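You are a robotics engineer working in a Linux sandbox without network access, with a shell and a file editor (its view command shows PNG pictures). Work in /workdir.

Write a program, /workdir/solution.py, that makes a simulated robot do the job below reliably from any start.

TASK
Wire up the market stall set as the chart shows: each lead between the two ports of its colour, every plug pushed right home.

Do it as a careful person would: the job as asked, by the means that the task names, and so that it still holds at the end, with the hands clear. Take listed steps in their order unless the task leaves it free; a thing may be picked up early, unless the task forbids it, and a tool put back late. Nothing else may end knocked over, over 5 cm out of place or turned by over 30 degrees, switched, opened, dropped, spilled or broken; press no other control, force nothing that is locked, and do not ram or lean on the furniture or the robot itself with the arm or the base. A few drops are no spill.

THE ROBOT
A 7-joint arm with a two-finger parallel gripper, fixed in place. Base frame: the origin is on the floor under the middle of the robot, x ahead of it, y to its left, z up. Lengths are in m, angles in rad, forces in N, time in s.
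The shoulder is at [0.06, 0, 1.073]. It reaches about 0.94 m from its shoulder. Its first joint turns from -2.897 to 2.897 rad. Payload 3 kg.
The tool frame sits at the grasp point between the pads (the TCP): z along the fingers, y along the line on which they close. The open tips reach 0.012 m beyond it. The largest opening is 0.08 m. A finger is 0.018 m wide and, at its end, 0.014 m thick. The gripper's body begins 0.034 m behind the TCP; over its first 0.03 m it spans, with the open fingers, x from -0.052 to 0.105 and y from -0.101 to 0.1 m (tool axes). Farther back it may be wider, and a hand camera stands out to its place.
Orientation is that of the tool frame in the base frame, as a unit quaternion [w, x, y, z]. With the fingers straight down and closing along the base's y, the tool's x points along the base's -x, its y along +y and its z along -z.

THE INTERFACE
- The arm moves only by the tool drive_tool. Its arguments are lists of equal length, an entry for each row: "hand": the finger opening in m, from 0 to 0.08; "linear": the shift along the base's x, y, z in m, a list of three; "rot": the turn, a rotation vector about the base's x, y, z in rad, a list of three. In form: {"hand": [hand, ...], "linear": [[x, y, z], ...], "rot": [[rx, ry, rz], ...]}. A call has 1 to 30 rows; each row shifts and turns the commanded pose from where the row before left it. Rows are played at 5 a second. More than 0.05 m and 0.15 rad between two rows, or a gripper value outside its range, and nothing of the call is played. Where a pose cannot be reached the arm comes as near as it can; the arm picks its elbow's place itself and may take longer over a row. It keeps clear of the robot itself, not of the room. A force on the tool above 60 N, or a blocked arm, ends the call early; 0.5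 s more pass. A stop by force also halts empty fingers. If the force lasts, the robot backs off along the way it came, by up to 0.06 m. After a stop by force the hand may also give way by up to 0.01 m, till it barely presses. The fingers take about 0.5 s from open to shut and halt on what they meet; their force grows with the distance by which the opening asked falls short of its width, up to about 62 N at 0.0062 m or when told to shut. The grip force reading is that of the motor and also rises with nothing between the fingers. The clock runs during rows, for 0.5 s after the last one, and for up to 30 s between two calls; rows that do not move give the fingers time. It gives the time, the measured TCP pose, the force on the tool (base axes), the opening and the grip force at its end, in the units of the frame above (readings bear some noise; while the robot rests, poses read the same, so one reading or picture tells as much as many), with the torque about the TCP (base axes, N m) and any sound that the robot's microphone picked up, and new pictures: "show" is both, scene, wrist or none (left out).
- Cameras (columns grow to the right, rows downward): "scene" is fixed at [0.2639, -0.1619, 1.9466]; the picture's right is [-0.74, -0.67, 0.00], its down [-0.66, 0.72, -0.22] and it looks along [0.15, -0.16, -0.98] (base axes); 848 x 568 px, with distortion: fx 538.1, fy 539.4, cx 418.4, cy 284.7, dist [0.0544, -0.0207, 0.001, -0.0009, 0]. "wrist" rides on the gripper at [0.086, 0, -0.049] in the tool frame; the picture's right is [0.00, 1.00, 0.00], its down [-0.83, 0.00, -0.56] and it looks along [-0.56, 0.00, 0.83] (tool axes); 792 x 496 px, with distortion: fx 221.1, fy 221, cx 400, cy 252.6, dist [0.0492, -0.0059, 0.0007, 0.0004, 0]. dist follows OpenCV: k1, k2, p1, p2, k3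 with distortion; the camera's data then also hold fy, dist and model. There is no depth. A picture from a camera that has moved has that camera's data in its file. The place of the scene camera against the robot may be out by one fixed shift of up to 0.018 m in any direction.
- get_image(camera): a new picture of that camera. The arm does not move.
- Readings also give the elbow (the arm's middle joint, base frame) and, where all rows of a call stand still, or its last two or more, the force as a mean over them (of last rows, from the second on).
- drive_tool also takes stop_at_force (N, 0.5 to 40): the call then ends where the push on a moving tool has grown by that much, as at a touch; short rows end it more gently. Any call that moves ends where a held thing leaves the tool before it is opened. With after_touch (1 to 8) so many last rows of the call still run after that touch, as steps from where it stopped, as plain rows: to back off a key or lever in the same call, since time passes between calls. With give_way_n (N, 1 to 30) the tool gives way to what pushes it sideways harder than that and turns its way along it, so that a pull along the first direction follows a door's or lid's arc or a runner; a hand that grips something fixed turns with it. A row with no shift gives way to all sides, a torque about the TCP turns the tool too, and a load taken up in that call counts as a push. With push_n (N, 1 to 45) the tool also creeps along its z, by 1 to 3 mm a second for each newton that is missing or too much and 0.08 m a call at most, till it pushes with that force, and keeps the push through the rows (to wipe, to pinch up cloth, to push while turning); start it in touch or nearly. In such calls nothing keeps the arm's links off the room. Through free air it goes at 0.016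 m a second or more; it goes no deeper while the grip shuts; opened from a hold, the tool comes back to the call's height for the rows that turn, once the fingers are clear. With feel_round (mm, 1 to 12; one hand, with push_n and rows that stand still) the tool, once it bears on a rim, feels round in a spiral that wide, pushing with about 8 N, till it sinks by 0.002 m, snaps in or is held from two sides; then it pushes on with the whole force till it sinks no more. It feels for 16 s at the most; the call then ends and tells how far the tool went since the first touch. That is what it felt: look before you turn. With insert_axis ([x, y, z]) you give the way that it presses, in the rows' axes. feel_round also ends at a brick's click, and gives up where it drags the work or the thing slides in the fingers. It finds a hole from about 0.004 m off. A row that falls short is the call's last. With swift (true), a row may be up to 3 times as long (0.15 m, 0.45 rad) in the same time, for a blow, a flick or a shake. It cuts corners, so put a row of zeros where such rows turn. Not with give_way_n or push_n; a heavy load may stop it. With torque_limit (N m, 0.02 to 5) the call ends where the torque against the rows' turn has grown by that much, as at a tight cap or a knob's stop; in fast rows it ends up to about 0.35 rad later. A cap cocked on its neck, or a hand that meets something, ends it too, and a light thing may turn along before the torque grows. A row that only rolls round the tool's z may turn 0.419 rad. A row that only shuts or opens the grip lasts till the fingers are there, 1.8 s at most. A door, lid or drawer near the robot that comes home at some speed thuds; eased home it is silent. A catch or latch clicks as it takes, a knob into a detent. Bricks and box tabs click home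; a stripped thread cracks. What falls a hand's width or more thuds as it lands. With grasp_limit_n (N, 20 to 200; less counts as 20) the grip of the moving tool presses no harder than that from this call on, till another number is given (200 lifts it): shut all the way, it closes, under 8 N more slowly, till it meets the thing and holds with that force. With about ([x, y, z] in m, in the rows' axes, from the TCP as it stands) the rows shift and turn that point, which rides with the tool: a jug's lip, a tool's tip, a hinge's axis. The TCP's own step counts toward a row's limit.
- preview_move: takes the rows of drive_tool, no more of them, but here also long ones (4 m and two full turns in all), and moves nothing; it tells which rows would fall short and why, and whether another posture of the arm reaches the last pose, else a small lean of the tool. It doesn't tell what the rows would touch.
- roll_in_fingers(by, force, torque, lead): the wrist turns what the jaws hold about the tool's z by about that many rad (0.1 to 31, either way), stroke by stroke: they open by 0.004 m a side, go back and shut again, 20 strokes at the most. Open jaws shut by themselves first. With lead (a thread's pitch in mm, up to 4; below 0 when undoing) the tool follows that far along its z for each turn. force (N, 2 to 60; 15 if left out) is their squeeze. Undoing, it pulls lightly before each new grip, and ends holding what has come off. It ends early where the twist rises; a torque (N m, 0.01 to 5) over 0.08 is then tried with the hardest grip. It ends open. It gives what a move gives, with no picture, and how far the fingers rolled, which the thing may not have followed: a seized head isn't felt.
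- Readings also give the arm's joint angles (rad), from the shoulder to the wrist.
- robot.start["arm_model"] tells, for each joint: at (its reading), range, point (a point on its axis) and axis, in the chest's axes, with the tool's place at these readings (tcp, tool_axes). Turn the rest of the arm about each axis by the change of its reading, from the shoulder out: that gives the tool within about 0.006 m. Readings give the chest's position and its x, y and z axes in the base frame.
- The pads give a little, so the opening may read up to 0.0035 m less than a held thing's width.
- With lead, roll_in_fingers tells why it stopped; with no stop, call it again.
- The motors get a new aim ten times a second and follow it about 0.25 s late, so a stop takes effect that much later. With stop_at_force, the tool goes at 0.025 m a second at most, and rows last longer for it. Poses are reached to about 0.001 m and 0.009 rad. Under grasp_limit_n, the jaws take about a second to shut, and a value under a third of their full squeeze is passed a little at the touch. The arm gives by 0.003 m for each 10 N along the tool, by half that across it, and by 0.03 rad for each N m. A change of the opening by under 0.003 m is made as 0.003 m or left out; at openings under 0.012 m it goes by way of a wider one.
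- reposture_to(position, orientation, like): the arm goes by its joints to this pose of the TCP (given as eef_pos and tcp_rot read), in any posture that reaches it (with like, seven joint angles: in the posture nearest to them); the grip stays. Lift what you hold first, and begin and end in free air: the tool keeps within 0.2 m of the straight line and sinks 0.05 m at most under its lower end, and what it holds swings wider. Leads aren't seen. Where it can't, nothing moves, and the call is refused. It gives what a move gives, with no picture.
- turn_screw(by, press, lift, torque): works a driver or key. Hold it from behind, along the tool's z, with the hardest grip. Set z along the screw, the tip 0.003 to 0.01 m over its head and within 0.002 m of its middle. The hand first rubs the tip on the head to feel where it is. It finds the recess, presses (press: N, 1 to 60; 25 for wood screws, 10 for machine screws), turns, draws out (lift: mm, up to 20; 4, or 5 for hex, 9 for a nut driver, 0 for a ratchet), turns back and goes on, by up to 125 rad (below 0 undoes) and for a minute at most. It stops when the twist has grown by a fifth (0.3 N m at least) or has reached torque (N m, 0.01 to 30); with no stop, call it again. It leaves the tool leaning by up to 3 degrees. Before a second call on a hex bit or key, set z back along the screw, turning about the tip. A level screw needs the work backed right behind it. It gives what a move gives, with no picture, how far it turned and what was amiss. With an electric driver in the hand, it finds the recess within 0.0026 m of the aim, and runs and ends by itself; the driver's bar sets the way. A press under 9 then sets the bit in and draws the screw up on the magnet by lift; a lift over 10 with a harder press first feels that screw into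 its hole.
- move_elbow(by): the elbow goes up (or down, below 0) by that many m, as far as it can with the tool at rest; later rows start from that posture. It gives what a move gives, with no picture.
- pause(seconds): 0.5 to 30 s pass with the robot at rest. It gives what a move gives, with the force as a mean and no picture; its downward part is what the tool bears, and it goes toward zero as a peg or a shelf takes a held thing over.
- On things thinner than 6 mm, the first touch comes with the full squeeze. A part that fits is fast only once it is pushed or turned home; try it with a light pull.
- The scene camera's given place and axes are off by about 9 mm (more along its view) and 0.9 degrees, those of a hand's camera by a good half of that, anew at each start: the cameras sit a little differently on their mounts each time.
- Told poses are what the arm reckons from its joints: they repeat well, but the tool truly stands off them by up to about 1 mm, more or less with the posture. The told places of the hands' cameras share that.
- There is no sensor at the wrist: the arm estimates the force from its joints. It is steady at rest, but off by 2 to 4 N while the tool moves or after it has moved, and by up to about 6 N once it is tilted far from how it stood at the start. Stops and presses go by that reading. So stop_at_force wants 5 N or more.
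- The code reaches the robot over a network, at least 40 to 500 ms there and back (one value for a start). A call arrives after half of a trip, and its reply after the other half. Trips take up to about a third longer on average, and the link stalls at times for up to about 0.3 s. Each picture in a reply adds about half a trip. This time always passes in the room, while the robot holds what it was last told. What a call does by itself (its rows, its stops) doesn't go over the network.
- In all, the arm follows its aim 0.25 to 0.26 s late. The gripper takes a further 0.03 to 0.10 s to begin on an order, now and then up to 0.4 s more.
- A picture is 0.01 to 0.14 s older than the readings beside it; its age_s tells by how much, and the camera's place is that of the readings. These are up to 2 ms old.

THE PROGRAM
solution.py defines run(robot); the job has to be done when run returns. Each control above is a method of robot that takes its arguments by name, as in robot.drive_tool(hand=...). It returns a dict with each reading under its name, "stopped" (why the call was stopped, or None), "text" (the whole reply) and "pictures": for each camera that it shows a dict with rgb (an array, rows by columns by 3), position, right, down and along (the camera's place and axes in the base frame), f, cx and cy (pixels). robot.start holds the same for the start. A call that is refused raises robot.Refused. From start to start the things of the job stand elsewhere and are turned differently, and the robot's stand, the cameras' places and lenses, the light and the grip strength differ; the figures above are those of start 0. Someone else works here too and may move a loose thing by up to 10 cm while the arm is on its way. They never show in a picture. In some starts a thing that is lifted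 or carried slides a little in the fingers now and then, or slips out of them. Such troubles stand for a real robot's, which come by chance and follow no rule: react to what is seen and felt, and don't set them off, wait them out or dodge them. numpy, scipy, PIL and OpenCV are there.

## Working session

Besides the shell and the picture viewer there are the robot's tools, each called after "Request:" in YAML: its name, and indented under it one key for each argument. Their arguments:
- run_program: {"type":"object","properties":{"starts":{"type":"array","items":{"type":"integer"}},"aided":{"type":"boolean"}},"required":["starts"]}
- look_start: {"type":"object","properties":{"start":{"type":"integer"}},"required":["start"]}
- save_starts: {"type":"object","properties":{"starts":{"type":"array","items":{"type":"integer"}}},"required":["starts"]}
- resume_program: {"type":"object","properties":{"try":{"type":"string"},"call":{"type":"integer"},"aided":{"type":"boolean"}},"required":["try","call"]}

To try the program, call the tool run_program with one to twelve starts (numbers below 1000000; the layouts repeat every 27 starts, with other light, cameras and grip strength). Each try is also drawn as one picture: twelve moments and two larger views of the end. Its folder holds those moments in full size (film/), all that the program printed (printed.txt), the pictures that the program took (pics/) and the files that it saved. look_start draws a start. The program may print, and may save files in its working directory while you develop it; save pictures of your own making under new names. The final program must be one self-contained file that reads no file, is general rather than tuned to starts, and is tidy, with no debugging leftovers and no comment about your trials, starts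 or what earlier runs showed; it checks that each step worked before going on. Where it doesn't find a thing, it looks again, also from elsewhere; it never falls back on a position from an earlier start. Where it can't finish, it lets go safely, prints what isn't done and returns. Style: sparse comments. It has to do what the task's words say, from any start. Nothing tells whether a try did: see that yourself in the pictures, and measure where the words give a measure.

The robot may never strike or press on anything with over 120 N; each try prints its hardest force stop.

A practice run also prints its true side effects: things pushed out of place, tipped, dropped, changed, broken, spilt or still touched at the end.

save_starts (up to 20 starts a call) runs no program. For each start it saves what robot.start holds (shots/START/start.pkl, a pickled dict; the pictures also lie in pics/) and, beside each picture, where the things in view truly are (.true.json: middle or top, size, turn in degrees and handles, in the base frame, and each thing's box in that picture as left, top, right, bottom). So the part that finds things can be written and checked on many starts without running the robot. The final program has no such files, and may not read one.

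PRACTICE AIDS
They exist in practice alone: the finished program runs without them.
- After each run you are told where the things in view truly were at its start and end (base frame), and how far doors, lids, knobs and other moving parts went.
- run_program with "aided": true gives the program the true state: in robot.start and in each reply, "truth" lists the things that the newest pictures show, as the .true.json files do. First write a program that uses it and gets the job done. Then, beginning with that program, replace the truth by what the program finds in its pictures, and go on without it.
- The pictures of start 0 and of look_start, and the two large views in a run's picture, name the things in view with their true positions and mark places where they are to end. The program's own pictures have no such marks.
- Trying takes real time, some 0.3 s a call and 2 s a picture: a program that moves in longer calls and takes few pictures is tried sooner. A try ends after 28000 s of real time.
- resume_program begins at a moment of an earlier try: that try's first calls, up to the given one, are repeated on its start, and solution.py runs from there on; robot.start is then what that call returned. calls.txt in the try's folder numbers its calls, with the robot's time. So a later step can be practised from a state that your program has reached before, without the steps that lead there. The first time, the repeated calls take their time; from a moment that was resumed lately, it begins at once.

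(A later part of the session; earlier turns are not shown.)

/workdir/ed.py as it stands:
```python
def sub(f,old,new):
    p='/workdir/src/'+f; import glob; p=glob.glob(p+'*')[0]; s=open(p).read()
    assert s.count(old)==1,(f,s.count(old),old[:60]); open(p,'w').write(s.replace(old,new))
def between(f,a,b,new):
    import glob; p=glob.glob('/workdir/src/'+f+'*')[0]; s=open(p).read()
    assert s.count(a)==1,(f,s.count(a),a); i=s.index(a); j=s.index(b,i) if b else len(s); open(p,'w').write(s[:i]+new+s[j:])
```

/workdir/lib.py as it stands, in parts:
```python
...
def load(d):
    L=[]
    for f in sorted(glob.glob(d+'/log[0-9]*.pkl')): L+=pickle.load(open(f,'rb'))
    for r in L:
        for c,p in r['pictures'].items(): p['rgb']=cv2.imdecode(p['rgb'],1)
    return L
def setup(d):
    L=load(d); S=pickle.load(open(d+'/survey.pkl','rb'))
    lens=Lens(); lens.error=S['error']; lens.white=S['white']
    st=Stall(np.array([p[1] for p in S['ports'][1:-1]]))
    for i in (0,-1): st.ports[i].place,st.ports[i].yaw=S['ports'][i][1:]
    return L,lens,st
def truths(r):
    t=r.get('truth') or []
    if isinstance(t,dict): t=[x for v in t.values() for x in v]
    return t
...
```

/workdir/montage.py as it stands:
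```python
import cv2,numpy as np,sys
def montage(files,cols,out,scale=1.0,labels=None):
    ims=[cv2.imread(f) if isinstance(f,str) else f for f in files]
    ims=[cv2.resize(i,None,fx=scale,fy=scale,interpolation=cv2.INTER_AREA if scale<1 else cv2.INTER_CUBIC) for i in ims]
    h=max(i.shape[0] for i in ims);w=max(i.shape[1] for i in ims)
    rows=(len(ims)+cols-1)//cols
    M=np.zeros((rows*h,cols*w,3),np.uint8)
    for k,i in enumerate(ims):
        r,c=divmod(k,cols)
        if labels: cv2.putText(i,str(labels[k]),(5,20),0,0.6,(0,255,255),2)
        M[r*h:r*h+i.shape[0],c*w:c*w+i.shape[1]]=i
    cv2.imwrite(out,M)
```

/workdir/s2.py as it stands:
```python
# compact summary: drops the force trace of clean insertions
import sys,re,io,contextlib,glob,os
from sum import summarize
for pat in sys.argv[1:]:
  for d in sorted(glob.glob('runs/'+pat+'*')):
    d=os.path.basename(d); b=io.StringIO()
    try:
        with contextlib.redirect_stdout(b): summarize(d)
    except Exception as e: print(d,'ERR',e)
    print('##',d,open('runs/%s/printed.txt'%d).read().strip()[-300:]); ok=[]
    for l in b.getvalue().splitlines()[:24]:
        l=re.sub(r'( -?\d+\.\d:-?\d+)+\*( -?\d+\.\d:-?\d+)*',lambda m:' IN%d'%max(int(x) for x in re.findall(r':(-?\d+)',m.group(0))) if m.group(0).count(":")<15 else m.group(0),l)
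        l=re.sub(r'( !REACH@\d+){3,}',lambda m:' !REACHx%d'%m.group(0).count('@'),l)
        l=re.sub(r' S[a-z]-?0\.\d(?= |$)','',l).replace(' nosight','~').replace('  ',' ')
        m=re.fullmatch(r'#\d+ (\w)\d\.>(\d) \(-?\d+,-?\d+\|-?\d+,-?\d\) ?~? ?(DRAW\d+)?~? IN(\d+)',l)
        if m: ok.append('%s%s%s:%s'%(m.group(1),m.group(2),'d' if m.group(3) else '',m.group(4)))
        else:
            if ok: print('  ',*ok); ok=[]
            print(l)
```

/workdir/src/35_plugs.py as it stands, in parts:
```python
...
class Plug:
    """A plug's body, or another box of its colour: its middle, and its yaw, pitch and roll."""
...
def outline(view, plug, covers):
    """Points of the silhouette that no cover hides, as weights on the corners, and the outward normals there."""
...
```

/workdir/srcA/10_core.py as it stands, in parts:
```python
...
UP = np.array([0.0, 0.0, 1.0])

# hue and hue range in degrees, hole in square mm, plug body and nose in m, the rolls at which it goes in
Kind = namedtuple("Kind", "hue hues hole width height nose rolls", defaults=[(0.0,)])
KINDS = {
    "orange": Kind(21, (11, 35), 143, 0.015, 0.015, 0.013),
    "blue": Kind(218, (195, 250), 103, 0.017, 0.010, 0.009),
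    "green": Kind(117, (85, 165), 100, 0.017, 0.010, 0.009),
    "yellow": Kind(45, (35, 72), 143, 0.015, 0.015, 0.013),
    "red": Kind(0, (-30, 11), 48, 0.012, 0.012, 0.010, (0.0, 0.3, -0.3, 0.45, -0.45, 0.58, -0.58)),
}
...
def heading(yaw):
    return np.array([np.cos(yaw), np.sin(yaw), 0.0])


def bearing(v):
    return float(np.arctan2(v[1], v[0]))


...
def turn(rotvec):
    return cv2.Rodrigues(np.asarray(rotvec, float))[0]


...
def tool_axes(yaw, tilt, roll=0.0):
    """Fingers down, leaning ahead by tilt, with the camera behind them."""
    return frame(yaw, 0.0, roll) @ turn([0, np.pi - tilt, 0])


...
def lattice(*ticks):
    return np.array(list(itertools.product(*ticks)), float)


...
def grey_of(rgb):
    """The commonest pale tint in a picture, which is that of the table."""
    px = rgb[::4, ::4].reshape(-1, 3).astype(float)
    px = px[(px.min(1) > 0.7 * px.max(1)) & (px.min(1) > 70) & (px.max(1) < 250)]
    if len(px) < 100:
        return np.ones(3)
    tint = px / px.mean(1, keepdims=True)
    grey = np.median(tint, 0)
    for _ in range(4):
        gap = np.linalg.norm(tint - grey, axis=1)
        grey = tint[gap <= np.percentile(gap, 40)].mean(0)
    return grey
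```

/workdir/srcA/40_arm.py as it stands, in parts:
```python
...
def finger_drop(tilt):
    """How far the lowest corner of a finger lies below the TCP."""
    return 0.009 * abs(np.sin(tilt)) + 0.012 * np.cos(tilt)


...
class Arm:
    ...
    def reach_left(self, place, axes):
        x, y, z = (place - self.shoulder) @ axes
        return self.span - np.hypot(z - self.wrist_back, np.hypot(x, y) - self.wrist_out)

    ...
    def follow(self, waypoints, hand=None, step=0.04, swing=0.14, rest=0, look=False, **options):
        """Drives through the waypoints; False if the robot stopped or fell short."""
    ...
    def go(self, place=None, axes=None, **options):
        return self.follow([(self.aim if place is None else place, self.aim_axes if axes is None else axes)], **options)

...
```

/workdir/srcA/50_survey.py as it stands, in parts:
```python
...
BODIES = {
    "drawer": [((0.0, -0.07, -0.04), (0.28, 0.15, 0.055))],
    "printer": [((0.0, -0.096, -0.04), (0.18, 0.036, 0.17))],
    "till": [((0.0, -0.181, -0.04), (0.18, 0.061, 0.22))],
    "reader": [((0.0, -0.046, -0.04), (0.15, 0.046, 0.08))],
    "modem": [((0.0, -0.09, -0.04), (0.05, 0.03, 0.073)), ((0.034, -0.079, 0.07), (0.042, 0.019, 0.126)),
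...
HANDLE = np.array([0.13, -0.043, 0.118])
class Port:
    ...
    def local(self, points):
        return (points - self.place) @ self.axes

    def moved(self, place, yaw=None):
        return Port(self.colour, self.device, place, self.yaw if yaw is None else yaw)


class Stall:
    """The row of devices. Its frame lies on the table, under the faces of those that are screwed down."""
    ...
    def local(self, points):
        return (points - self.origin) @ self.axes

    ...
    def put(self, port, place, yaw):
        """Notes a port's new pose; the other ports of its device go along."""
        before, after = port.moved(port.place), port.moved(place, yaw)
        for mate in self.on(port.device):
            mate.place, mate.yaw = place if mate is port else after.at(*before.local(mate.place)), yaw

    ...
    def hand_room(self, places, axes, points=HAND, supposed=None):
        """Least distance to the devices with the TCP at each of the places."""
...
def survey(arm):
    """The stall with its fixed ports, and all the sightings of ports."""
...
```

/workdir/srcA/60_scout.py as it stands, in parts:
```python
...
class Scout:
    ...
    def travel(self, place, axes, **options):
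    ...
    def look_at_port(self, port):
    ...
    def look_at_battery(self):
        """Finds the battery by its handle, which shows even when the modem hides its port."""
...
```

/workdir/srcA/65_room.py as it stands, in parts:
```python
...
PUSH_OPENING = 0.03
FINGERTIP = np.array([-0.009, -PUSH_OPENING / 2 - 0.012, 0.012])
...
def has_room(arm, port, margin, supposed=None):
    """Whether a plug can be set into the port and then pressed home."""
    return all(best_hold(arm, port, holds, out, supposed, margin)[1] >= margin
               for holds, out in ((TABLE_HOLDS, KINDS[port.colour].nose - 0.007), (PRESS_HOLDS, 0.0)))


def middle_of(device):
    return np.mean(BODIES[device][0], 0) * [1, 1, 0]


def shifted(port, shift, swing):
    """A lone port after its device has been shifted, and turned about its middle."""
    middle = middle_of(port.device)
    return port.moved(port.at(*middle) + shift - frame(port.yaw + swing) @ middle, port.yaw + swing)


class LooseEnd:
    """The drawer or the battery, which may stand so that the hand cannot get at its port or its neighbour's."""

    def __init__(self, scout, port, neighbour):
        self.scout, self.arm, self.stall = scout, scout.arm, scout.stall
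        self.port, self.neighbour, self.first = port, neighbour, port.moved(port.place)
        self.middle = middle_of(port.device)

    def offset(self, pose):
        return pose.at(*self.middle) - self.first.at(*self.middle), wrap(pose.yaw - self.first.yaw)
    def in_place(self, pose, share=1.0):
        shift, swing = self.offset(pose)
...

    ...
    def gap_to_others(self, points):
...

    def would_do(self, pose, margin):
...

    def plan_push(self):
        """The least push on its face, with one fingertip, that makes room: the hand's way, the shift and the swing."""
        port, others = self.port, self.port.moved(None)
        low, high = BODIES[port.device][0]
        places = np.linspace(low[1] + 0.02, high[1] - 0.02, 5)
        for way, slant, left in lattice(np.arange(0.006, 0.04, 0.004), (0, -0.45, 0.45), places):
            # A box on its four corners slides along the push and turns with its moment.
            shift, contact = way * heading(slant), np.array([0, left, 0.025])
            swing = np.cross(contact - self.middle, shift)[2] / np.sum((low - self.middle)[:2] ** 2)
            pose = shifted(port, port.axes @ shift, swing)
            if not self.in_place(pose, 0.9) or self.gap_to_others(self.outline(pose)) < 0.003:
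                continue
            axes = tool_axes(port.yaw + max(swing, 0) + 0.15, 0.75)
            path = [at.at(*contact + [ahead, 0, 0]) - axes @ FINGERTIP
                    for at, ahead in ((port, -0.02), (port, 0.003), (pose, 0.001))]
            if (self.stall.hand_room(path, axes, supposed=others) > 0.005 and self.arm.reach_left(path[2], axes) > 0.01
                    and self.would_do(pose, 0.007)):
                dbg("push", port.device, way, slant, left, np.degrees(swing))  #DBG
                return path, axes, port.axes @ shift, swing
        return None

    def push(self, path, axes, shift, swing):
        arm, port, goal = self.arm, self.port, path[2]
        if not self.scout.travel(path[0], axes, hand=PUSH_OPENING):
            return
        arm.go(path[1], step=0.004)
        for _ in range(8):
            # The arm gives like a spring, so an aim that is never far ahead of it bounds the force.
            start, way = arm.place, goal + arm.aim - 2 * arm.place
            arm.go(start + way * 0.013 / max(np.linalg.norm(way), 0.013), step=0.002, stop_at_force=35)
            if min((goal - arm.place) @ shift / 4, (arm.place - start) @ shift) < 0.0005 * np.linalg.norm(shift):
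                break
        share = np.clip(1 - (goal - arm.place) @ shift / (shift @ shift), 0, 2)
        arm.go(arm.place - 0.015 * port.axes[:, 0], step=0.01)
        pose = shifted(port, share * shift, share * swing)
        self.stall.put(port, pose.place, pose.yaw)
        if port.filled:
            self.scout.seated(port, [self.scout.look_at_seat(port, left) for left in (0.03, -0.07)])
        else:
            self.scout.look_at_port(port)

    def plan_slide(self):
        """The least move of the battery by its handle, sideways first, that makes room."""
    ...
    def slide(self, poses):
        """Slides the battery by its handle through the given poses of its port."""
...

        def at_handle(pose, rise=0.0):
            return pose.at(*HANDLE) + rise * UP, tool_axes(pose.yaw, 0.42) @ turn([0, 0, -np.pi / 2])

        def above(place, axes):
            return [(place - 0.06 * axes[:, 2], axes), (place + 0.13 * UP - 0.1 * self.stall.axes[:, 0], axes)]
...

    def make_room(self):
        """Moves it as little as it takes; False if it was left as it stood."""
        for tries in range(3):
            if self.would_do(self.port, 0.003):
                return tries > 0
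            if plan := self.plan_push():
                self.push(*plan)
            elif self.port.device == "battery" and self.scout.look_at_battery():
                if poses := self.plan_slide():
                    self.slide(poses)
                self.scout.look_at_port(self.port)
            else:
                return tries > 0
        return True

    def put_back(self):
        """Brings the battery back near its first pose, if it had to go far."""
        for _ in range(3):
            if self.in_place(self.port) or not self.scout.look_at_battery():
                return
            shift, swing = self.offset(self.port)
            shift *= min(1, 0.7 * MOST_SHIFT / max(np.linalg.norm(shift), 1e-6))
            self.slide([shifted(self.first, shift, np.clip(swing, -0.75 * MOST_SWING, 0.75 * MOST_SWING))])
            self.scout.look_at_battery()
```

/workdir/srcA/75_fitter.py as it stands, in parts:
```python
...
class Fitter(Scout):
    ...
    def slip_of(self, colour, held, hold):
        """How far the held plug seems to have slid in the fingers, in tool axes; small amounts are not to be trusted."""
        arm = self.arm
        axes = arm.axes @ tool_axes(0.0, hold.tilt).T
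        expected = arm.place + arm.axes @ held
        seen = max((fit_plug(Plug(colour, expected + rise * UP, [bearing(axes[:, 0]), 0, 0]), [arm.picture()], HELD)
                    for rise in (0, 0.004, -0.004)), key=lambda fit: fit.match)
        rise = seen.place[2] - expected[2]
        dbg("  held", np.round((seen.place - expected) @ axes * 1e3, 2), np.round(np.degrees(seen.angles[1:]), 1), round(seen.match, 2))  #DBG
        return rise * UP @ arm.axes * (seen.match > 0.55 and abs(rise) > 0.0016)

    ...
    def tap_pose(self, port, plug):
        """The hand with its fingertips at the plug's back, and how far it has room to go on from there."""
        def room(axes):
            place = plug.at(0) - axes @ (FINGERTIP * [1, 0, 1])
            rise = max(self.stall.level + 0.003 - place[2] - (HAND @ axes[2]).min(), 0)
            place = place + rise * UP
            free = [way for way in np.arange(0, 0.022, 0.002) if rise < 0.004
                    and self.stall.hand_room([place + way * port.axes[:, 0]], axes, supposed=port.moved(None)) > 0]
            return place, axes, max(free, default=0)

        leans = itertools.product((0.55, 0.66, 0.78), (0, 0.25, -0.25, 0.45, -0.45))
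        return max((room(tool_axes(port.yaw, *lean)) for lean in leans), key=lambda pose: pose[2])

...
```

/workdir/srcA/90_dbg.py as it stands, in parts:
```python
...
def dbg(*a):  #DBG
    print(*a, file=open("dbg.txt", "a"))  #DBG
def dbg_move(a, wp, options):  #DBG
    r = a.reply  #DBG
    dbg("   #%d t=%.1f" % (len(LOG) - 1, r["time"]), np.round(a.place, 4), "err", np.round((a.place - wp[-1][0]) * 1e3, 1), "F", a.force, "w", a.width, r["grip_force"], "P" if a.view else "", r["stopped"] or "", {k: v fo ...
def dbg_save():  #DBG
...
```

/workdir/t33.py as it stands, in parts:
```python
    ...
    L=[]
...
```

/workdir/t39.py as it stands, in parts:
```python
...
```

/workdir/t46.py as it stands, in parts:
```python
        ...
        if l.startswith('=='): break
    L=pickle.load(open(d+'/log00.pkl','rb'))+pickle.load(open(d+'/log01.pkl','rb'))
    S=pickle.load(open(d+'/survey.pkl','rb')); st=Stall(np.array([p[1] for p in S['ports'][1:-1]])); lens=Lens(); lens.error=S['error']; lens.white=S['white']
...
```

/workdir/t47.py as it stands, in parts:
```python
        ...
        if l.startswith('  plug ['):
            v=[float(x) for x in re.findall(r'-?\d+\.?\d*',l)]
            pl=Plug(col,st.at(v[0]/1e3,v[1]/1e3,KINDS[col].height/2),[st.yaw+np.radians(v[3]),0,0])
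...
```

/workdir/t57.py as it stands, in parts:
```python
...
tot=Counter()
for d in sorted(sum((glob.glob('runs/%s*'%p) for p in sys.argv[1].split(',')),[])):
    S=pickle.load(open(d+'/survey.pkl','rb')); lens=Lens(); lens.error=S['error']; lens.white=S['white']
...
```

```bash
cd /workdir && python s2.py 057 | cut -c1-300; python t33.py 057; python t39.py 057; grep -A12 "^push drawer" runs/057_start2032/dbg.txt | cut -c1-150 | head -40
```

```text
## 057_start2027 Not done: no plug is home in the battery's red port.
#43 r0.>9 (-94,-285|25,1) h(-5.7 m0.6) 0.3:6 0.3:12 0.4:4 0.4:11 0.4:5 0.9:9 2.3:9 3.8:9 5.3:9 6.8:9 6.8:11 8.6:11 10.1:10 11.3:11 10.4:-0 10.3:0 10.3:0 FAIL SHIFTb [ -88. -335.] L L
#80 r1.>9 handle 0.700558066368103 -6.0 [ 0.202914 slide 0.0 0.0 8.021409131831525 noprev UNW !REACH@84 L L handle 0.6914544701576233 -6.0 [ 0.20391 slide 0.0 0.0 8.021409131831525 noprev UNW !REACH@91 L L handle 0.6884243488311768 -7.99999999999 slide 0.0 -0.01 8.021409131831525 noprev UNW !REACH@9
#102 r2.>9 (-75,-335|7,2) FAIL SHIFTb [ -88. -360.] L L
#114 r3.>8 (-126,-204|39,2) h(1.5 m0.7) IN26
#133 r0.>9 handle 0.6886051893234253 -6.0 [ 0.20391 slide 0.0 0.0 8.021409131831525 noprev UNW !REACH@137 L L handle 0.6898645162582397 -6.0 [ 0.20391 slide 0.0 0.0 8.021409131831525 noprev UNW !REACH@144 L L handle 0.7052925229072571 -6.0 [ 0.20391 slide 0.0 0.0 8.021409131831525 noprev UNW !REACH@
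#155 r1.>9 handle 0.7045793533325195 -6.0 [ 0.20391 slide 0.0 0.0 8.021409131831525 noprev UNW !REACH@159 L L handle 0.6994908452033997 -6.0 [ 0.20391 slide 0.0 0.0 8.021409131831525 noprev UNW !REACH@166 L L handle 0.7022589445114136 -6.0 [ 0.20391 slide 0.0 0.0 8.021409131831525 noprev UNW !REACH@
#177 r2.>9 (-74,-361|3,2) FAIL SHIFTb [ -88. -336.] L L
#189 r3.>9 (-74,-338|-1,1) FAIL SHIFTb [ -88. -363.] L L
#201 r4.>9 (-72,-365|-6,2) FAIL SHIFTb [ -88. -340.] L L
#213 r5.>9 (-73,-340|-0,1) FAIL SHIFTb [ -88. -365.] L L
#225 r6.>9 (-74,-366|-5,1) FAIL SHIFTb [ -88. -341.] L L
#237 r7.>9 (-73,-342|-1,1) FAIL SHIFTb [ -88. -367.] L L
   g4:17 g6d:20 b3:17 b2:26
#337 o0.>0 (-102,437|-15,2) 1.5:2 3.3:3 5.4:5 6.7:5 7.6:8 8.1:10 8.7:13 9.0:11 9.5:11 10.1:10 10.2:11 10.7:12 11.7:13* 13.2:13 13.2:17
   o1:26 y7:25
#404 y0.>5 (-56,-70|9,3) D16/c4 DRAW90 SHIFTc [-214.  6.]
#414 y1.>5 (-101,-116|-18,3) D15/b4 SHIFTb [-102. -141.]
   y5:19
#445 i0 Sr-3.5(m0.10 1.00) Sr-4.9(m0.03 1.00)...
#456 r0.>9 handle 0.6840001940727234 -7.99999999999 slide 0.0 -0.01 8.021409131831525 noprev UNW !REACH@460 L L handle 0.6935576796531677 -6.0 [ 0.20391 slide 0.0 0.0 8.021409131831525 noprev UNW !REACH@467 L L handle 0.6920835375785828 -6.0 [ 0.20391 slide 0.0 0.0 8.021409131831525 noprev UNW !REAC
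## 057_start2032 
   o0:12
#113 o0.>1 push drawer 0.01 0.0 -0.05 1.62669405557 push drawer 0.01 0.0 -0.05 1.62669405557 push drawer 0.01 0.0 -0.05 1.62669405557 !STOP60@127 So1.0
#132 o1.>1 push drawer 0.01 0.0 -0.05 1.62669405557 push drawer 0.01 0.0 -0.05 1.62669405557 push drawer 0.01 0.0 -0.05 1.62669405557
#151 o2.>1 (-146,331|19,5) h(1.9 m0.4) 1.4:-0 2.6:2 3.5:3 4.6:4 5.5:-3 3.9:-3 3.6:-2 So10.6 push drawer 0.01 0.0 -0.05 1.62669405557 So1.2 push drawer 0.01 0.0 -0.05 1.62669405557 So1.6 push drawer 0.01 0.0 -0.05 1.62669405557 So1.2 So10.5 push drawer 0.01 0.0 -0.05 1.62669405557 So1.2 push drawer 0
   b3:17
#251 b0.>2 (-101,305|10,2 m0.6) D42/c4 DRAW90 SHIFTc [-211. 234.]
#261 b1.>2 (-146,316|58,3 m0.8) D104/b4 SHIFTb [-142. 341.]
   b2:24
#290 r0.>9 handle 0.6987746953964233 -10.0000000000 slide 0.0 -0.01 8.021409131831525 L L handle 0.7039554715156555 -10.0000000000 slide 0.0 -0.01 8.021409131831525 L L handle 0.697019636631012 -10.00000000000 slide -0.01 0.0 8.021409131831525 L L
   r9:16
#352 r0 touch.>8 (-173,-98|71,5) DRAW25 0.7:5 1.0:9 0.9:14 0.9:2 2.4:2 2.7:6 3.7:9 5.0:12 5.3:19 6.9:22 11.3:14 13.7:18* 13.8:18 14.0:17 14.2:15 14.3:15
   y7:27 y5:14
#429 g0 !REACH@429 UNW.>6 (-176,68|-33,4) IN23
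#453 g0.>4 (-119,134|50,4) D33/c4 DRAW41 SHIFTc [-167.  81.]
   g4:17
#482 i0 handle 0.7039410471916199 -3.99999999999 handle 0.6956497430801392 -10.0000000000 END oobbgygyrr 1556.2 502
057_start2027 o0:-0.8 o1: 0.2 b2:-0.2 b3: 1.6 g4: 1.0 y5: 0.6 g6: 0.2 y7:-1.1 r8:-0.3 r9:10.7
057_start2032 o0: 0.8 o1: 0.2 b2:-0.7 b3: 1.0 g4: 1.8 y5: 1.8 g6:-0.2 y7:-0.5 r8:-0.4 r9:-0.2
057_start2027
   battery pack #4(144,-397,84|-15) #33(149,-399,84|-12) #34(154,-400,84|-9) #35(159,-402,84|-6) #36(164,-402,84|-3) #62(167,-403,84|-4) #64(170,-404,84|-5) #67(174,-404,84|-5)
057_start2032
   battery pack #5(166,-372,82|-32) #26(168,-391,82|-24) #27(169,-396,82|-19) #28(166,-397,82|-12) #38(167,-400,82|-12) #39(167,-404,82|-11) #53(167,-408,82|-10) #297(168,-411,82|-8) #321(162,-408,84|-5) #495(163,-406,82|-10)
push drawer 0.01 0.0 -0.05 1.6266940555764693
   #114 t=439.8 [0.8706 0.177  0.8001] err [ 0.1  0.4 -0.2] F [ 1.5 -1.   0.4] w 0.0298 0.1   
   #115 t=441.6 [0.8874 0.167  0.801 ] err [-2.7  2.4  0.7] F [-7.   2.4  0.4] w 0.0299 0.5   
   #116 t=443.1 [0.8878 0.1669 0.8011] err [-8.3  9.5  1.1] F [-27.1  11.6   2. ] w 0.0296 0.1   
   #117 t=444.9 [0.8751 0.1747 0.8018] err [ 0.1 -0.   0.7] F [ 2.   0.  -1.9] w 0.0298 0.0   
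   #118 t=449.5 [0.8413 0.2093 0.8725] err [ 0.1  0.  -0.1] F [-0.23  0.07 -0.58] w 0.0597 0.1 P  
   #119 t=453.7 [0.8464 0.1395 0.8726] err [-0.6  0.1 -0. ] F [ 1.3  -0.35  0.  ] w 0.0597 0.0 P  
  seat orange 0.7 m0.99 1.00 [-0.8 -1.1  0.1]
push drawer 0.01 0.0 -0.05 1.6266940555764693
   #120 t=458.6 [0.8706 0.1766 0.8003] err [ 0.1 -0.   0. ] F [ 0.6 -0.2 -0.1] w 0.0298 0.0   
   #121 t=460.3 [0.887  0.1662 0.8002] err [-3.1  1.6 -0.1] F [-10.8   2.8   0.7] w 0.0299 0.5   
   #122 t=461.9 [0.8875 0.1662 0.8004] err [-9.1  8.7  0.1] F [-30.1  12.    0.4] w 0.0298 0.7   
   #123 t=463.6 [0.8749 0.1741 0.8008] err [0.2 0.1 0.4] F [ 0.6 -1.3 -0.9] w 0.0298 0.0   
   #124 t=468.5 [0.8409 0.2094 0.873 ] err [-0.3  0.1  0.4] F [ 0.81 -0.36 -0.46] w 0.0597 0.0 P  
   #125 t=472.7 [0.8475 0.1398 0.873 ] err [0.5 0.4 0.4] F [-0.42 -0.05 -0.39] w 0.0597 0.1 P  
  seat orange 0.7 m0.99 1.00 [-1.2 -1.3  0.4]
push drawer 0.01 0.0 -0.05 1.6266940555764693
   #126 t=477.5 [0.8703 0.1767 0.8003] err [-0.2  0.1  0. ] F [ 0.1 -0.6 -0.5] w 0.0298 0.1   
   #127 t=479.3 [0.8867 0.1659 0.7997] err [0. 0. 0.] F [-1.1  1.3  1.6] w 0.0296 0.1  stopped in row 6: the force on the tool passed its limit at 60 
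   #128 t=481.3 [0.8874 0.1664 0.8004] err [-8.6  9.5  0.2] F [-26.   11.7   0.9] w 0.0296 0.1   
   #129 t=483.0 [0.8744 0.1749 0.8008] err [-0.2  0.7  0.4] F [ 1.5  0.  -1.3] w 0.0298 0.0   
   #130 t=488.0 [0.8411 0.2101 0.8732] err [-0.1  0.8  0.6] F [ 0.71  0.17 -0.48] w 0.0597 0.1 P  
   #131 t=492.1 [0.8471 0.1402 0.8729] err [0.1 0.8 0.3] F [ 0.07  0.   -0.48] w 0.0597 0.0 P  
  seat orange 1.0 m0.99 0.99 [-0.9 -1.2  0.3]
== orange 1 t=492
   #132 t=498.4 [0.7359 0.1218 0.8472] err [-0.5  0.4  0.5] F [ 1.47 -0.49 -1.05] w 0.0797 0.1 P  
  plugs o[-145.  331.] 19 m1.00 b[-144.  193.] -6 m1.00 b[-131.  279.] -10 m1.00 g[-129.  138.] -34 m0.99
  port 1
push drawer 0.01 0.0 -0.05 1.6266940555764693
   #133 t=506.8 [0.8704 0.1772 0.8008] err [-0.1  0.6  0.5] F [ 0.9 -0.8 -0.3] w 0.0304 0.0   
   #134 t=508.5 [0.8871 0.1662 0.8008] err [-3.   1.6  0.5] F [-11.    1.3   1.9] w 0.0309 1.6   
   #135 t=510.1 [0.8876 0.1661 0.8009] err [-9.   8.7  0.9] F [-30.2  11.    1.5] w 0.0308 0.8   
   #136 t=511.8 [0.8748 0.174  0.8014] err [0.  0.1 0.5] F [ 0.3 -1.1  0.1] w 0.0304 0.0   
   #137 t=516.5 [0.8407 0.2097 0.873 ] err [-0.5  0.4  0.4] F [ 1.44  0.09 -0.67] w 0.0604 0.1 P  
   #138 t=520.7 [0.8471 0.1402 0.8734] err [0.1 0.8 0.8] F [ 0.32 -0.66  0.03] w 0.0604 0.1 P  
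  seat orange 0.7 m0.99 0.99 [-0.5 -1.3 -0.2]
push drawer 0.01 0.0 -0.05 1.6266940555764693
   #139 t=525.6 [0.8705 0.1772 0.8008] err [-0.   0.6  0.5] F [ 1.1 -0.3 -0.3] w 0.0304 0.0   
   #140 t=527.3 [0.8873 0.1667 0.8005] err [-2.8  2.1  0.2] F [-7.6  1.5 -0.9] w 0.0308 0.4   
   #141 t=528.9 [0.8877 0.1665 0.8006] err [-8.7  9.1  0.4] F [-26.8  11.7  -0.5] w 0.0303 0.0   
```

```bash
cd /workdir && cat > t59.py <<'E'
from lib import *
import re
rows=[]
for d in sorted(sum((glob.glob('runs/%s*'%p) for p in sys.argv[1].split(',')),[])):
    L=[]
    for f in sorted(glob.glob(d+'/log[0-9]*.pkl')): L+=pickle.load(open(f,'rb'))
    n=0;col=None;pick=None
    for line in open(d+'/dbg.txt'):
        if m:=re.match(r'   #(\d+)',line):
            n=int(m[1])
            if n>0 and L[n]['grip_force']>10 and L[n-1]['grip_force']<10: pick=n
        if m:=re.match(r'== (\w+)',line): col=m[1]
        if line.startswith('  held'):
            v=list(map(float,re.findall(r'-?\d+\.?\d*',line)))
            def rel(r):
                P=np.array(r['eef_pos']); w,x,y,z=r['tcp_rot']; A=Rotation.from_quat([x,y,z,w]).as_matrix()@tool_axes(0,0.55).T
                T=[(np.array(t['centre'])-P)@A for t in truths(r) if t['name']==col+' plug']
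                return min(T,key=np.linalg.norm)*1e3 if T else np.full(3,np.nan)
            a,b=rel(L[pick]),rel(L[n])
            exp=-(0.0014+finger_drop(0.55)-KINDS[col].height/2)*1e3
            rows.append((d[5:],n,col,v[2],v[-1],b[2]-a[2],b[2]-exp))
pickle.dump(rows,open('held.pkl','wb'))
R=np.array([r[3:] for r in rows]); print(len(R))
for r in rows:
    used=r[3]*(r[4]>0.55 and abs(r[3])>1.6)
    if abs(used-r[6])>2.6 or abs(r[5])>1.5 or abs(r[3])>2.8: print(r[0].replace('start',''),r[1],r[2][0],*np.round(r[3:],1),end=' | ')
ok=np.isfinite(R[:,3])&(np.abs(R[:,0])<3)
print(); print(np.corrcoef(R[ok,0],R[ok,3])[0,1],np.std(R[ok,3]),np.mean(R[ok,3]),np.std(R[ok,0]-R[ok,3]),np.mean(R[ok,0]))
E
python t59.py 047,052,055,056,057
```

```text
400
047_1012 220 o 3.5 0.6 0.7 -1.1 | 047_1020 95 r -4.2 0.5 0.3 1.0 | 047_1025 44 r -3.6 0.5 -0.6 -1.2 | 047_1028 29 r -5.2 0.5 0.2 0.0 | 052_2025 29 r 0.0 1.0 -0.4 -4.9 | 052_2025 188 g 0.5 0.9 0.1 -2.6 | 052_2030 100 r 0.2 0.9 -0.2 -3.5 | 052_2033 78 o 4.2 0.6 -1.1 -0.1 | 052_2033 104 r 2.4 0.6 0.2 -0.2 | 052_2033 132 r 2.6 0.6 0.3 -0.1 | 052_2036 157 o 0.8 0.9 -0.7 -2.8 | 052_2037 23 r 3.2 0.7 -1.2 -0.4 | 052_2042 44 r -1.0 0.9 0.1 -3.5 | 055_2025 29 r -0.0 1.0 0.1 -4.3 | 055_2025 172 g 1.0 0.9 -0.7 -4.1 | 056_2032 193 r -4.7 0.5 -0.6 -2.9 | 056_2032 317 r 0.4 0.6 -0.5 -3.2 | 056_2032 341 r -0.3 0.4 -0.6 -3.1 | 056_2032 353 r 0.2 0.5 -0.6 -3.3 | 056_2038 197 o 2.7 0.8 0.2 -2.8 | 056_2051 207 y 0.2 0.9 -0.2 -2.9 | 057_2027 48 r -5.7 0.6 -0.6 -0.1 | 057_2032 411 y -0.9 0.9 -1.5 -2.6 | 
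0.26977346091824533 0.896132683398068 -0.3728141094422334 0.9227592488375573 0.420969387755102
```

```bash
cd /workdir && for r in 030_start12 036_start7 046_start7 052_start2037; do grep -A6 "^push drawer" runs/$r/dbg.txt | cut -c1-120 | sed 's/t=[0-9.]* \[[^]]*\]//; s/  */ /g' | tr '\n' ';'; echo; done; python s2.py 057_start2032 | grep "#151" | sed 's/push drawer [^ ]* [^ ]* [^ ]* [^ ]*/P/g'; cat > t60.py <<'E'
from lib import *
import re
out=[]
for d in sorted(sum((glob.glob('runs/%s*'%p) for p in sys.argv[1].split(',')),[])):
    port=None;cur=None
    for line in open(d+'/dbg.txt'):
        if m:=re.match(r'  port (\d)',line): port=int(m[1])
        if line.startswith('  held'): cur=[]; 
        if line.startswith('      d=') and cur is not None:
            v=list(map(float,re.findall(r'-?\d+\.?\d*',line)))
            if v[0]==-5: 
                if port in(0,3,4,5,9): print('rim',d[5:],port,cur)
                cur=None;continue
            if v[0]>0: cur.append((v[1],v[4]))
            if v[1]>3:
                if port in(0,3,4,5,9): out.append((max([l for t,l in cur[:-1]],default=0),d[5:],port,cur))
                cur=None
out.sort(reverse=True); print(len(out))
for o in out[:14]: print(o)
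E
python t60.py 047,052,055,056
```

```text
push drawer 0.006 0.0 -0.05 0.9760164333458816; #225 err [-0. 0.2 1.4] F [-0.3 2.2 1.3] w 0.0298 0.0 ; #226 err [0.2 0.5 1.2] F [1. 2.9 0.2] w 0.0298 0.1 ; #227 err [ 0.2 -0. 1.2] F [0.74 1.84 1.49] w 0.0598 0.1 P ; #228 err [-0. -0. 0.5] F [0.76 2.56 1.35] w 0.0598 0.0 P ; seat orange -0.1 m0.89 1.00 [ 0.1 0.3 -0.4];push drawer 0.006 0.0 -0.05 0.9760164333458816; #229 err [0. 0.2 1.3] F [1. 1.5 1.2] w 0.0298 0.1 ; #230 err [7.7 2.6 0.6] F [-0.7 2.6 1.4] w 0.0298 0.4 stopped in row 9: the force on; #231 err [-0.3 -0.9 1. ] F [1.2 2.8 2. ] w 0.0298 0.1 ; #232 err [-0.6 -1. 0.5] F [ 0.67 1.12 -0.15] w 0.0598 0.0 P ; #233 err [-0.3 -1.2 0.8] F [0.92 1.75 1.3 ] w 0.0598 0.0 P ; seat orange -0.2 m1.00 1.00 [ 0.2 0.1 -0.6];
push drawer 0.01 0.0 -0.05 1.6266940555764693; #22 err [-0.3 0.6 0.4] F [-2.8 2. 0.7] w 0.0296 0.0 ; #23 err [-1.9 1.6 0.4] F [-8. 1.6 1.4] w 0.0299 0.8 ; #24 err [-2.3 1.6 1.3] F [-10.4 3.5 5.4] w 0.0299 0.4 ; #25 err [-0.2 -0.2 -0.2] F [-3.8 0.4 1.7] w 0.0296 0.0 ; #26 err [-0.7 -0.3 0. ] F [-2.4 3.41 -0.03] w 0.0801 0.0 P ;loose orange 1 [-35.4 432.4 41.4] 5.5894145732284;
push drawer 0.01 0.0 -0.05 1.6266940555764693; #59 err [ 0.2 -0.4 0.6] F [-3.2 1.2 1.5] w 0.0302 0.2 ; #60 err [-2. 0.8 -0.4] F [-7.6 3.3 2.4] w 0.0302 0.4 ; #61 err [-1.3 0.4 0.5] F [-8.9 5.5 5.2] w 0.0299 0.1 ; #62 err [-0.1 -0.3 -0.2] F [-3.2 2.3 0.7] w 0.0302 0.0 ; #63 err [ 0.1 -0.2 0. ] F [-2.78 3.01 0.66] w 0.0601 0.0 P ; #64 err [-0.1 -0.4 0.3] F [-2.21 1.71 0.6 ] w 0.0601 0.0 P ;
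push drawer 0.006 0.0 -0.05 0.9760164333458816; #214 err [ 0.4 0.3 -0.2] F [ 1.4 2.9 -0.9] w 0.0297 0.2 ; #215 err [-3. 0.4 0.6] F [-6.7 -2.6 -1.9] w 0.0297 0.2 ; #216 err [-6.9 0.1 1.5] F [-16.7 -4.5 0.8] w 0.03 1.1 ; #217 err [0.8 0.2 0.1] F [ 1.9 2.8 -1.9] w 0.0297 0.1 ; #218 err [0.8 0.5 0.5] F [-0.71 1.74 -1.11] w 0.0596 0.2 P ; #219 err [0.3 0.8 0.5] F [-0.33 2.34 -1.4 ] w 0.0596 0.1 P ;
#151 o2.>1 (-146,331|19,5) h(1.9 m0.4) 1.4:-0 2.6:2 3.5:3 4.6:4 5.5:-3 3.9:-3 3.6:-2 So10.6 P So1.2 P So1.6 P So1.2 So10.5 P So1.2 P !STOP60@198 So1.4 P !STOP60@205 So10.4 IN24
rim 047_start1024 9 [(1.0, 1.5), (1.0, 6.1), (1.0, 11.3), (1.0, 14.2)]
rim 052_start2034 4 [(1.7, 0.6), (2.4, 3.1), (2.5, 7.6), (2.5, 11.5), (2.5, 18.6)]
rim 052_start2042 0 [(-0.3, 5.2), (-0.3, 9.8)]
rim 052_start2042 5 [(-5.0, 15.6)]
175
(11.2, '047_start1024', 3, [(0.5, 3.7), (1.4, 7.4), (2.6, 6.1), (3.0, 11.2), (3.5, 13.5)])
(10.3, '047_start1023', 4, [(-0.2, 5.0), (0.4, 7.8), (0.8, 10.1), (2.7, 10.3), (4.5, 9.1)])
(9.3, '052_start2031', 4, [(1.1, 3.2), (1.8, 5.4), (2.0, 9.3), (3.3, 9.6)])
(9.2, '052_start2035', 3, [(0.2, 4.2), (1.8, 7.9), (2.7, 9.2), (3.8, 9.9)])
(9.0, '056_start2038', 3, [(0.5, 3.4), (1.2, 5.4), (1.9, 9.0), (3.5, 10.2)])
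(8.6, '052_start2035', 9, [(1.7, 1.3), (2.1, 3.6), (2.5, 6.7), (3.0, 8.6), (4.6, 10.0)])
(8.6, '052_start2029', 3, [(0.6, 4.3), (1.6, 6.0), (2.5, 8.6), (3.5, 11.1)])
(8.1, '055_start2025', 9, [(1.5, 1.9), (2.4, 8.1), (3.8, 5.8)])
(8.1, '055_start1020', 4, [(1.1, 5.5), (2.2, 6.3), (2.8, 8.1), (3.6, 11.2)])
(8.0, '056_start2047', 4, [(1.2, 2.0), (1.9, 4.5), (2.9, 8.0), (3.4, 10.1)])
(8.0, '052_start2031', 3, [(0.7, 4.0), (1.5, 5.7), (2.5, 8.0), (3.5, 12.0)])
(8.0, '047_start1025', 4, [(0.7, 3.3), (1.3, 5.3), (1.8, 8.0), (3.1, 10.2)])
(7.7, '056_start2047', 3, [(0.6, 2.2), (1.7, 4.9), (2.7, 7.7), (3.2, 9.4)])
(7.7, '052_start2042', 9, [(1.3, 0.4), (1.8, 3.1), (2.0, 7.7), (4.6, 5.5)])
```

```bash
cd /workdir && grep -A9 "^slide" runs/057_start2032/dbg.txt | cut -c1-130 | sed 's/t=[0-9.]* \[[^]]*\]//; s/  */ /g' | grep -v "w 0.04\|preview\|^--" | tr '\n' ';' | sed 's/slide/\nslide/g'; cat > t61.py <<'E'
from lib import *
d=sys.argv[1]; L=[]
for f in sorted(glob.glob(d+'/log[0-9]*.pkl')): L+=pickle.load(open(f,'rb'))
for n in eval(sys.argv[2]):
    r=L[n]; w,x,y,z=r['tcp_rot']; A=Rotation.from_quat([x,y,z,w]).as_matrix()
    print(n,round(np.degrees(bearing(np.cross(UP,A[:,0]))),1),r['gripper_width'],r['wrist_torque'],[(t['centre'],t['yaw']) for t in truths(r) if 'battery' in t['name']][:1],r['joint angles'][6])
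E
echo; python t61.py runs/057_start2032 "list(range(25,31))+list(range(37,43))"
```

```text
slide 0.0 -0.04 32.0856365273261; #25 err [ 0.1 -0.8 0.9] F [ 1.54 -2.99 0.2 ] w 0.0139 22.4 ; #26 err [ 2.2 4.1 -6.1] F [ 3.09 8.04 -8.4 ] w 0.0209 22.5 ; #27 err [ 2. 2.9 -6.2] F [ 4.34 3.86 -7.79] w 0.0296 21.9 ; #28 err [ 2.1 2.6 -5.3] F [ 6.22 -0.29 -10.05] w 0.0342 22.2 ; #29 err [-0.2 -0.2 0.7] F [-0.5 -0.2 -2. ] w 0.0333 21.4 ;
slide 0.0 -0.02 12.032113697747288; #37 err [ 0.5 -0.9 0.7] F [ 3.67 -5. 0.27] w 0.0141 21.6 ; #38 err [ 5. 7.1 -5.3] F [ 6.14 13.02 -5.98] w 0.0165 22.2 ; #39 err [ 5.5 7.4 -4.5] F [ 7.64 12.63 -5.7 ] w 0.0192 21.5 ; #40 err [ 4.3 5.3 -4.7] F [ 7.79 7.62 -5.59] w 0.0224 22.1 ; #41 err [ 1.4 1.6 -4.9] F [ 4.51 1.08 -7.02] w 0.0274 22.0 ; #42 err [0. 0. 1.2] F [1.2 0.3 1.2] w 0.027 22.1 ;
slide 0.0 -0.01 8.021409131831525; #50 err [ 1.2 -1. 0.4] F [ 5.05 -3.77 0.42] w 0.0139 22.1 ; #51 err [ 3.5 4. -4.9] F [ 7.68 3.93 -6.1 ] w 0.0162 22.7 ; #52 err [ 5.6 6.6 -4.7] F [ 7.46 11.91 -4.55] w 0.0189 21.6 ; #53 err [ 5.3 6. -5. ] F [ 9.66 8.46 -6.91] w 0.0221 22.7 ; #54 err [ 3.2 3.7 -5. ] F [ 8.36 2.46 -6.14] w 0.027 22.1 ; #55 err [-0.1 -0.1 1.1] F [1.3 0.6 1.4] w 0.0269 21.9 ;
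slide 0.0 -0.01 8.021409131831525; #294 err [ 1.4 -0.6 1.1] F [ 4.4 -6. -0.38] w 0.0138 22.2 ; #295 err [ 4.3 4.7 -4.5] F [ 8.41 2.07 -6.59] w 0.0156 22.3 ; #296 err [ 6.2 7.2 -3.6] F [ 6.32 12.8 -3.39] w 0.0179 22.5 ; #297 err [ 6.1 6.5 -4.2] F [ 7.46 9.79 -5.7 ] w 0.0202 21.8 ; #298 err [ 5.2 4.9 -4.3] F [ 9.3 4.21 -4.92] w 0.0236 22.0 ; #299 err [-0.1 -0.1 1.7] F [-0.7 0.2 2.9] w 0.0231 22.8 ;
slide 0.0 -0.01 8.021409131831525; #307 err [ 0.7 -0.8 1.2] F [ 4.84 -6.97 1.02] w 0.0139 22.1 ; #308 err [ 3.3 4.1 -4.4] F [ 6.63 3.83 -7.45] w 0.0155 22.4 ; #309 err [ 5.3 6.8 -4. ] F [ 5.68 12.81 -5.73] w 0.0173 22.3 ; #310 err [ 5.5 6.1 -4.1] F [ 8.67 10.46 -4.89] w 0.0194 21.9 ; #311 err [ 5. 4.9 -4.3] F [10.12 5.62 -5.28] w 0.0223 21.8 ; #312 err [ 0. -0.1 1.7] F [0.9 1.1 2. ] w 0.0219 22.0 ;
slide -0.01 0.0 8.021409131831525; #320 err [ 0.8 -0.7 1.4] F [ 3.58 -5.1 -0.32] w 0.0138 22.1 ; #321 err [ 5.9 1.4 -1.4] F [13.79 -7.01 -3.64] w 0.0145 22.1 ; #322 err [3.1 0.8 2.3] F [ 6. -1.8 1.9] w 0.0138 22.2 ; #325 err [-0.3 0.6 0.3] F [0.32 0.51 0.65] w 0.0797 0.1 P ;
25 -68.6 0.0139 [0.05, 0.02, 0.01] [([0.627, -0.605, 0.814], -157.0)] -1.319
26 -37.7 0.0209 [0.13, 0.05, -0.59] [([0.618, -0.621, 0.814], -149.0)] -2.009
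27 -18.4 0.0296 [0.29, -0.12, -1.03] [([0.616, -0.626, 0.814], -144.0)] -2.351
28 -6.5 0.0342 [0.4, -0.41, -0.74] [([0.613, -0.625, 0.814], -137.0)] -2.569
29 -7.7 0.0333 [0.23, -0.28, -0.66] [([0.613, -0.625, 0.814], -137.0)] -2.545
30 -6.6 0.0452 [0.13, -0.11, -0.12] [([0.613, -0.625, 0.814], -137.0)] -2.56
37 -48.6 0.0141 [0.04, 0.18, 0.24] [([0.613, -0.625, 0.814], -137.0)] -1.784
38 -37.4 0.0165 [0.19, 0.25, -0.59] [([0.612, -0.628, 0.814], -137.0)] -2.018
39 -30.6 0.0192 [0.37, 0.12, -0.56] [([0.61, -0.632, 0.814], -136.0)] -2.14
40 -22.8 0.0224 [0.35, 0.22, -0.49] [([0.609, -0.633, 0.814], -135.0)] -2.285
41 -14.4 0.0274 [0.41, 0.01, -0.92] [([0.609, -0.633, 0.814], -135.0)] -2.438
42 -15.0 0.027 [0.33, 0.01, -0.43] [([0.609, -0.633, 0.814], -135.0)] -2.423
```

```bash
cd /workdir && python - <<'E'
from ed import *
sub('65','''        for _ in range(4):
            arm.follow(path, step=0.004, swing=0.035, rest=2)
            allowed, lag = lag, np.copysign(min((arm.width - square) / 0.018, 0.6), swing)
            if abs(lag - allowed) < 0.05:
''','''        for _ in range(8):
            arrived = arm.follow(path, step=0.004, swing=0.035, rest=2)
            allowed, lag = lag, np.copysign(np.arctan((arm.width - square) / 0.021), swing)
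            if not arrived or abs(lag - allowed) < 0.05 or abs(lag) > 0.95:
''')
between('65','''    def plan_push(self):''','''        share = np.clip(''','''    def plan_push(self, spare, share):
        """The least push on its face, with one fingertip, that makes room even if it then slides on by so much."""
        port, others = self.port, self.port.moved(None)
        low, high = BODIES[port.device][0]
        places = np.linspace(low[1] + 0.02, high[1] - 0.02, 5)
        for way, slant, left in lattice(np.arange(0.006, 0.044, 0.004), (0, -0.35, 0.35), places):
            # A box slides along the push and turns with its moment.
            shift, contact = way * heading(slant), np.array([0, left, 0.025])
            swing = 1.7 * np.cross(contact - self.middle, shift)[2] / np.sum((low - self.middle)[:2] ** 2)
            pose = shifted(port, port.axes @ shift, swing)
            if not self.in_place(pose, share) or self.gap_to_others(self.outline(pose)) < 0.003:
                continue
            axes = tool_axes(port.yaw + max(swing, 0) + 0.15, 0.75)
            path = [at.at(*contact + [ahead, 0, 0]) - axes @ FINGERTIP
                    for at, ahead in ((port, -0.02), (port, -0.004), (pose, 0.001))]
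            if (self.stall.hand_room(path, axes, supposed=others) > 0.005 and self.arm.reach_left(path[2], axes) > 0.01
                    and all(self.would_do(pose.moved(pose.at(slid)), 0.005) for slid in (spare, 0))):
                dbg("push", port.device[0], "%.0f %.1f %.0f %.0f %.0f" % (way * 1e3, slant, left * 1e3, np.degrees(swing), spare * 1e3))  #DBG
                return path, axes, port.axes @ shift, swing
        return None

    def push(self, path, axes, shift, swing):
        arm, port, goal = self.arm, self.port, path[2]
        if not self.scout.travel(path[0], axes, hand=PUSH_OPENING):
            return
        arm.go(path[1], step=0.004)
        for _ in range(10):
            # The arm gives like a spring, so an aim that is never far ahead of it bounds the force.
            start, way = arm.place, goal + arm.aim - 2 * arm.place
            arm.go(start + way * 0.013 / max(np.linalg.norm(way), 0.013), step=0.0015, stop_at_force=35)
            if min((goal - arm.place) @ shift / 4, (arm.place - start) @ shift) < 0.0005 * np.linalg.norm(shift):
                break
''')
sub('65','''        arm.go(arm.place - 0.015 * port.axes[:, 0], step=0.01)
''','''        self.too_heavy = share < 0.3 and np.linalg.norm(arm.force) > 20
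        arm.go(arm.place - 0.015 * port.axes[:, 0], step=0.01)
''')
sub('65','''        self.middle = middle_of(port.device)
''','''        self.middle = middle_of(port.device)
        self.too_heavy, self.moves = False, 0
''')
between('65','''    def make_room(self):''','''    def put_back(self):''','''    def move_aside(self):
        if not self.too_heavy and (plan := self.plan_push(0.014, 0.75) or self.plan_push(0.004, 1.05)):
            self.push(*plan)
            return True
        if self.port.device == "battery" and self.arm.reach_left(*at_handle(self.port)) > 0 and self.scout.look_at_battery():
            if poses := self.plan_slide():
                self.slide(poses)
            self.scout.look_at_port(self.port)
            return True
        return False

    def make_room(self):
        """Moves it as little as it takes; False if it was left as it stood."""
        before = self.moves
        while self.moves < min(before + 3, 8) and not self.would_do(self.port, 0.003) and self.move_aside():
            self.moves += 1
        return self.moves > before

''')
sub('65','''        def at_handle(pose, rise=0.0):
            return pose.at(*HANDLE) + rise * UP, tool_axes(pose.yaw, 0.42) @ turn([0, 0, -np.pi / 2])

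''','')
sub('65','''class LooseEnd:''','''def at_handle(port, rise=0.0):
    return port.at(*HANDLE) + rise * UP, tool_axes(port.yaw, 0.42) @ turn([0, 0, -np.pi / 2])


class LooseEnd:''')
sub('75','(0, 0.25, -0.25, 0.45, -0.45))','KINDS["red"].rolls)')
sub('75','(seen.match > 0.55 and abs(rise) > 0.0016)','(abs(rise) > 0.0016 and seen.match > (0.55 if abs(rise) < 0.0028 else 0.75))')
E
sed -i 's/KINDS\["red"\].rolls)/ROLLS)/' src/75_fitter.py; python - <<'E'
import os; os.chdir('/workdir')
from ed import *
sub('10','0.010, (0.0, 0.3, -0.3, 0.45, -0.45, 0.58, -0.58)),','0.010, ROLLS),')
sub('10','''# hue and hue range''','''ROLLS = (0.0, 0.3, -0.3, 0.45, -0.45, 0.58, -0.58)
# hue and hue range''')
E
cat > t62.py <<'E'
from lib import *
import re,time
class R:
    Refused=Exception
def dbg(*a): print(*a,end=' | ')
seen=set()
for d in sorted(glob.glob('runs/05[26]*')+glob.glob('runs/04[67]*'))[::-1]:
    lay=int(d.split('start')[1])%27
    if lay in seen: continue
    seen.add(lay)
    txt=open(d+'/dbg.txt').read()
    S=pickle.load(open(d+'/survey.pkl','rb')); st=Stall(np.array([p[1] for p in S['ports'][1:-1]]))
    for i,c in ((0,'orange'),(-1,'red')):
        v=list(map(float,re.findall(r'-?\d+\.?\d*',re.search('loose %s.*'%c,txt)[0])))
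        st.ports[i].place,st.ports[i].yaw=st.at(*np.array(v[1:4])/1e3),st.yaw+np.radians(v[4])
    r=R(); r.start=pickle.load(open(d+'/log00.pkl','rb'))[0]; r.start['pictures']={}
    arm=Arm(r); arm.stall=st; f=Fitter(arm,st)
    for p,nb in ((st.ports[-1],st.ports[-2]),(st.ports[0],st.ports[1])):
        e=LooseEnd(f,p,nb)
        if e.would_do(p,0.003):
            if p.device=='battery':
                st.put(p,p.at(0.008),p.yaw); rm=f.tap_pose(p,Plug('red',p.at(-0.019),[p.yaw,0,0]))[2]
                if rm<0.019: print(lay,'nopush tap room',rm,has_room(arm,p,0))
            continue
        t=time.time(); print(lay,np.round(st.local(p.place)[:2]*1e3),round(np.degrees(p.yaw-st.yaw)),end=' ')
        plan=e.plan_push(0.014,0.75) or e.plan_push(0.004,1.05)
        if plan and p.device=='battery':
            q=shifted(p,*plan[2:]); st.put(p,q.at(0.008),q.yaw); print('tap',f.tap_pose(p,Plug('red',p.at(-0.019),[p.yaw,0,0]))[2],end=' ')
        print('reach %.3f'%arm.reach_left(*at_handle(p)),'%.0fs'%(time.time()-t))
E
python t62.py
```

```text
26 [  54. -351.] -2 tap 0.02 reach -0.065 0s
22 [  49. -361.] -23 tap 0.02 reach -0.105 0s
19 [  54. -360.] -14 tap 0.02 reach 0.056 0s
7 [  93. -313.] -24 reach 0.019 1s
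7 [-47. 436.] 4 reach -0.079 0s
2 [  57. -333.] -15 tap 0.02 reach -0.065 1s
12 [-39. 444.] -2 reach 0.006 0s
10 [ -59. -354.] 0 tap 0.02 reach 0.127 0s
8 [  79. -309.] -21 tap 0.02 reach -0.022 1s
5 [  54. -338.] -18 tap 0.02 reach -0.027 1s
4 [ 28. 455.] 8 reach -0.093 0s
0 [  60. -352.] -9 tap 0.02 reach 0.045 0s
```

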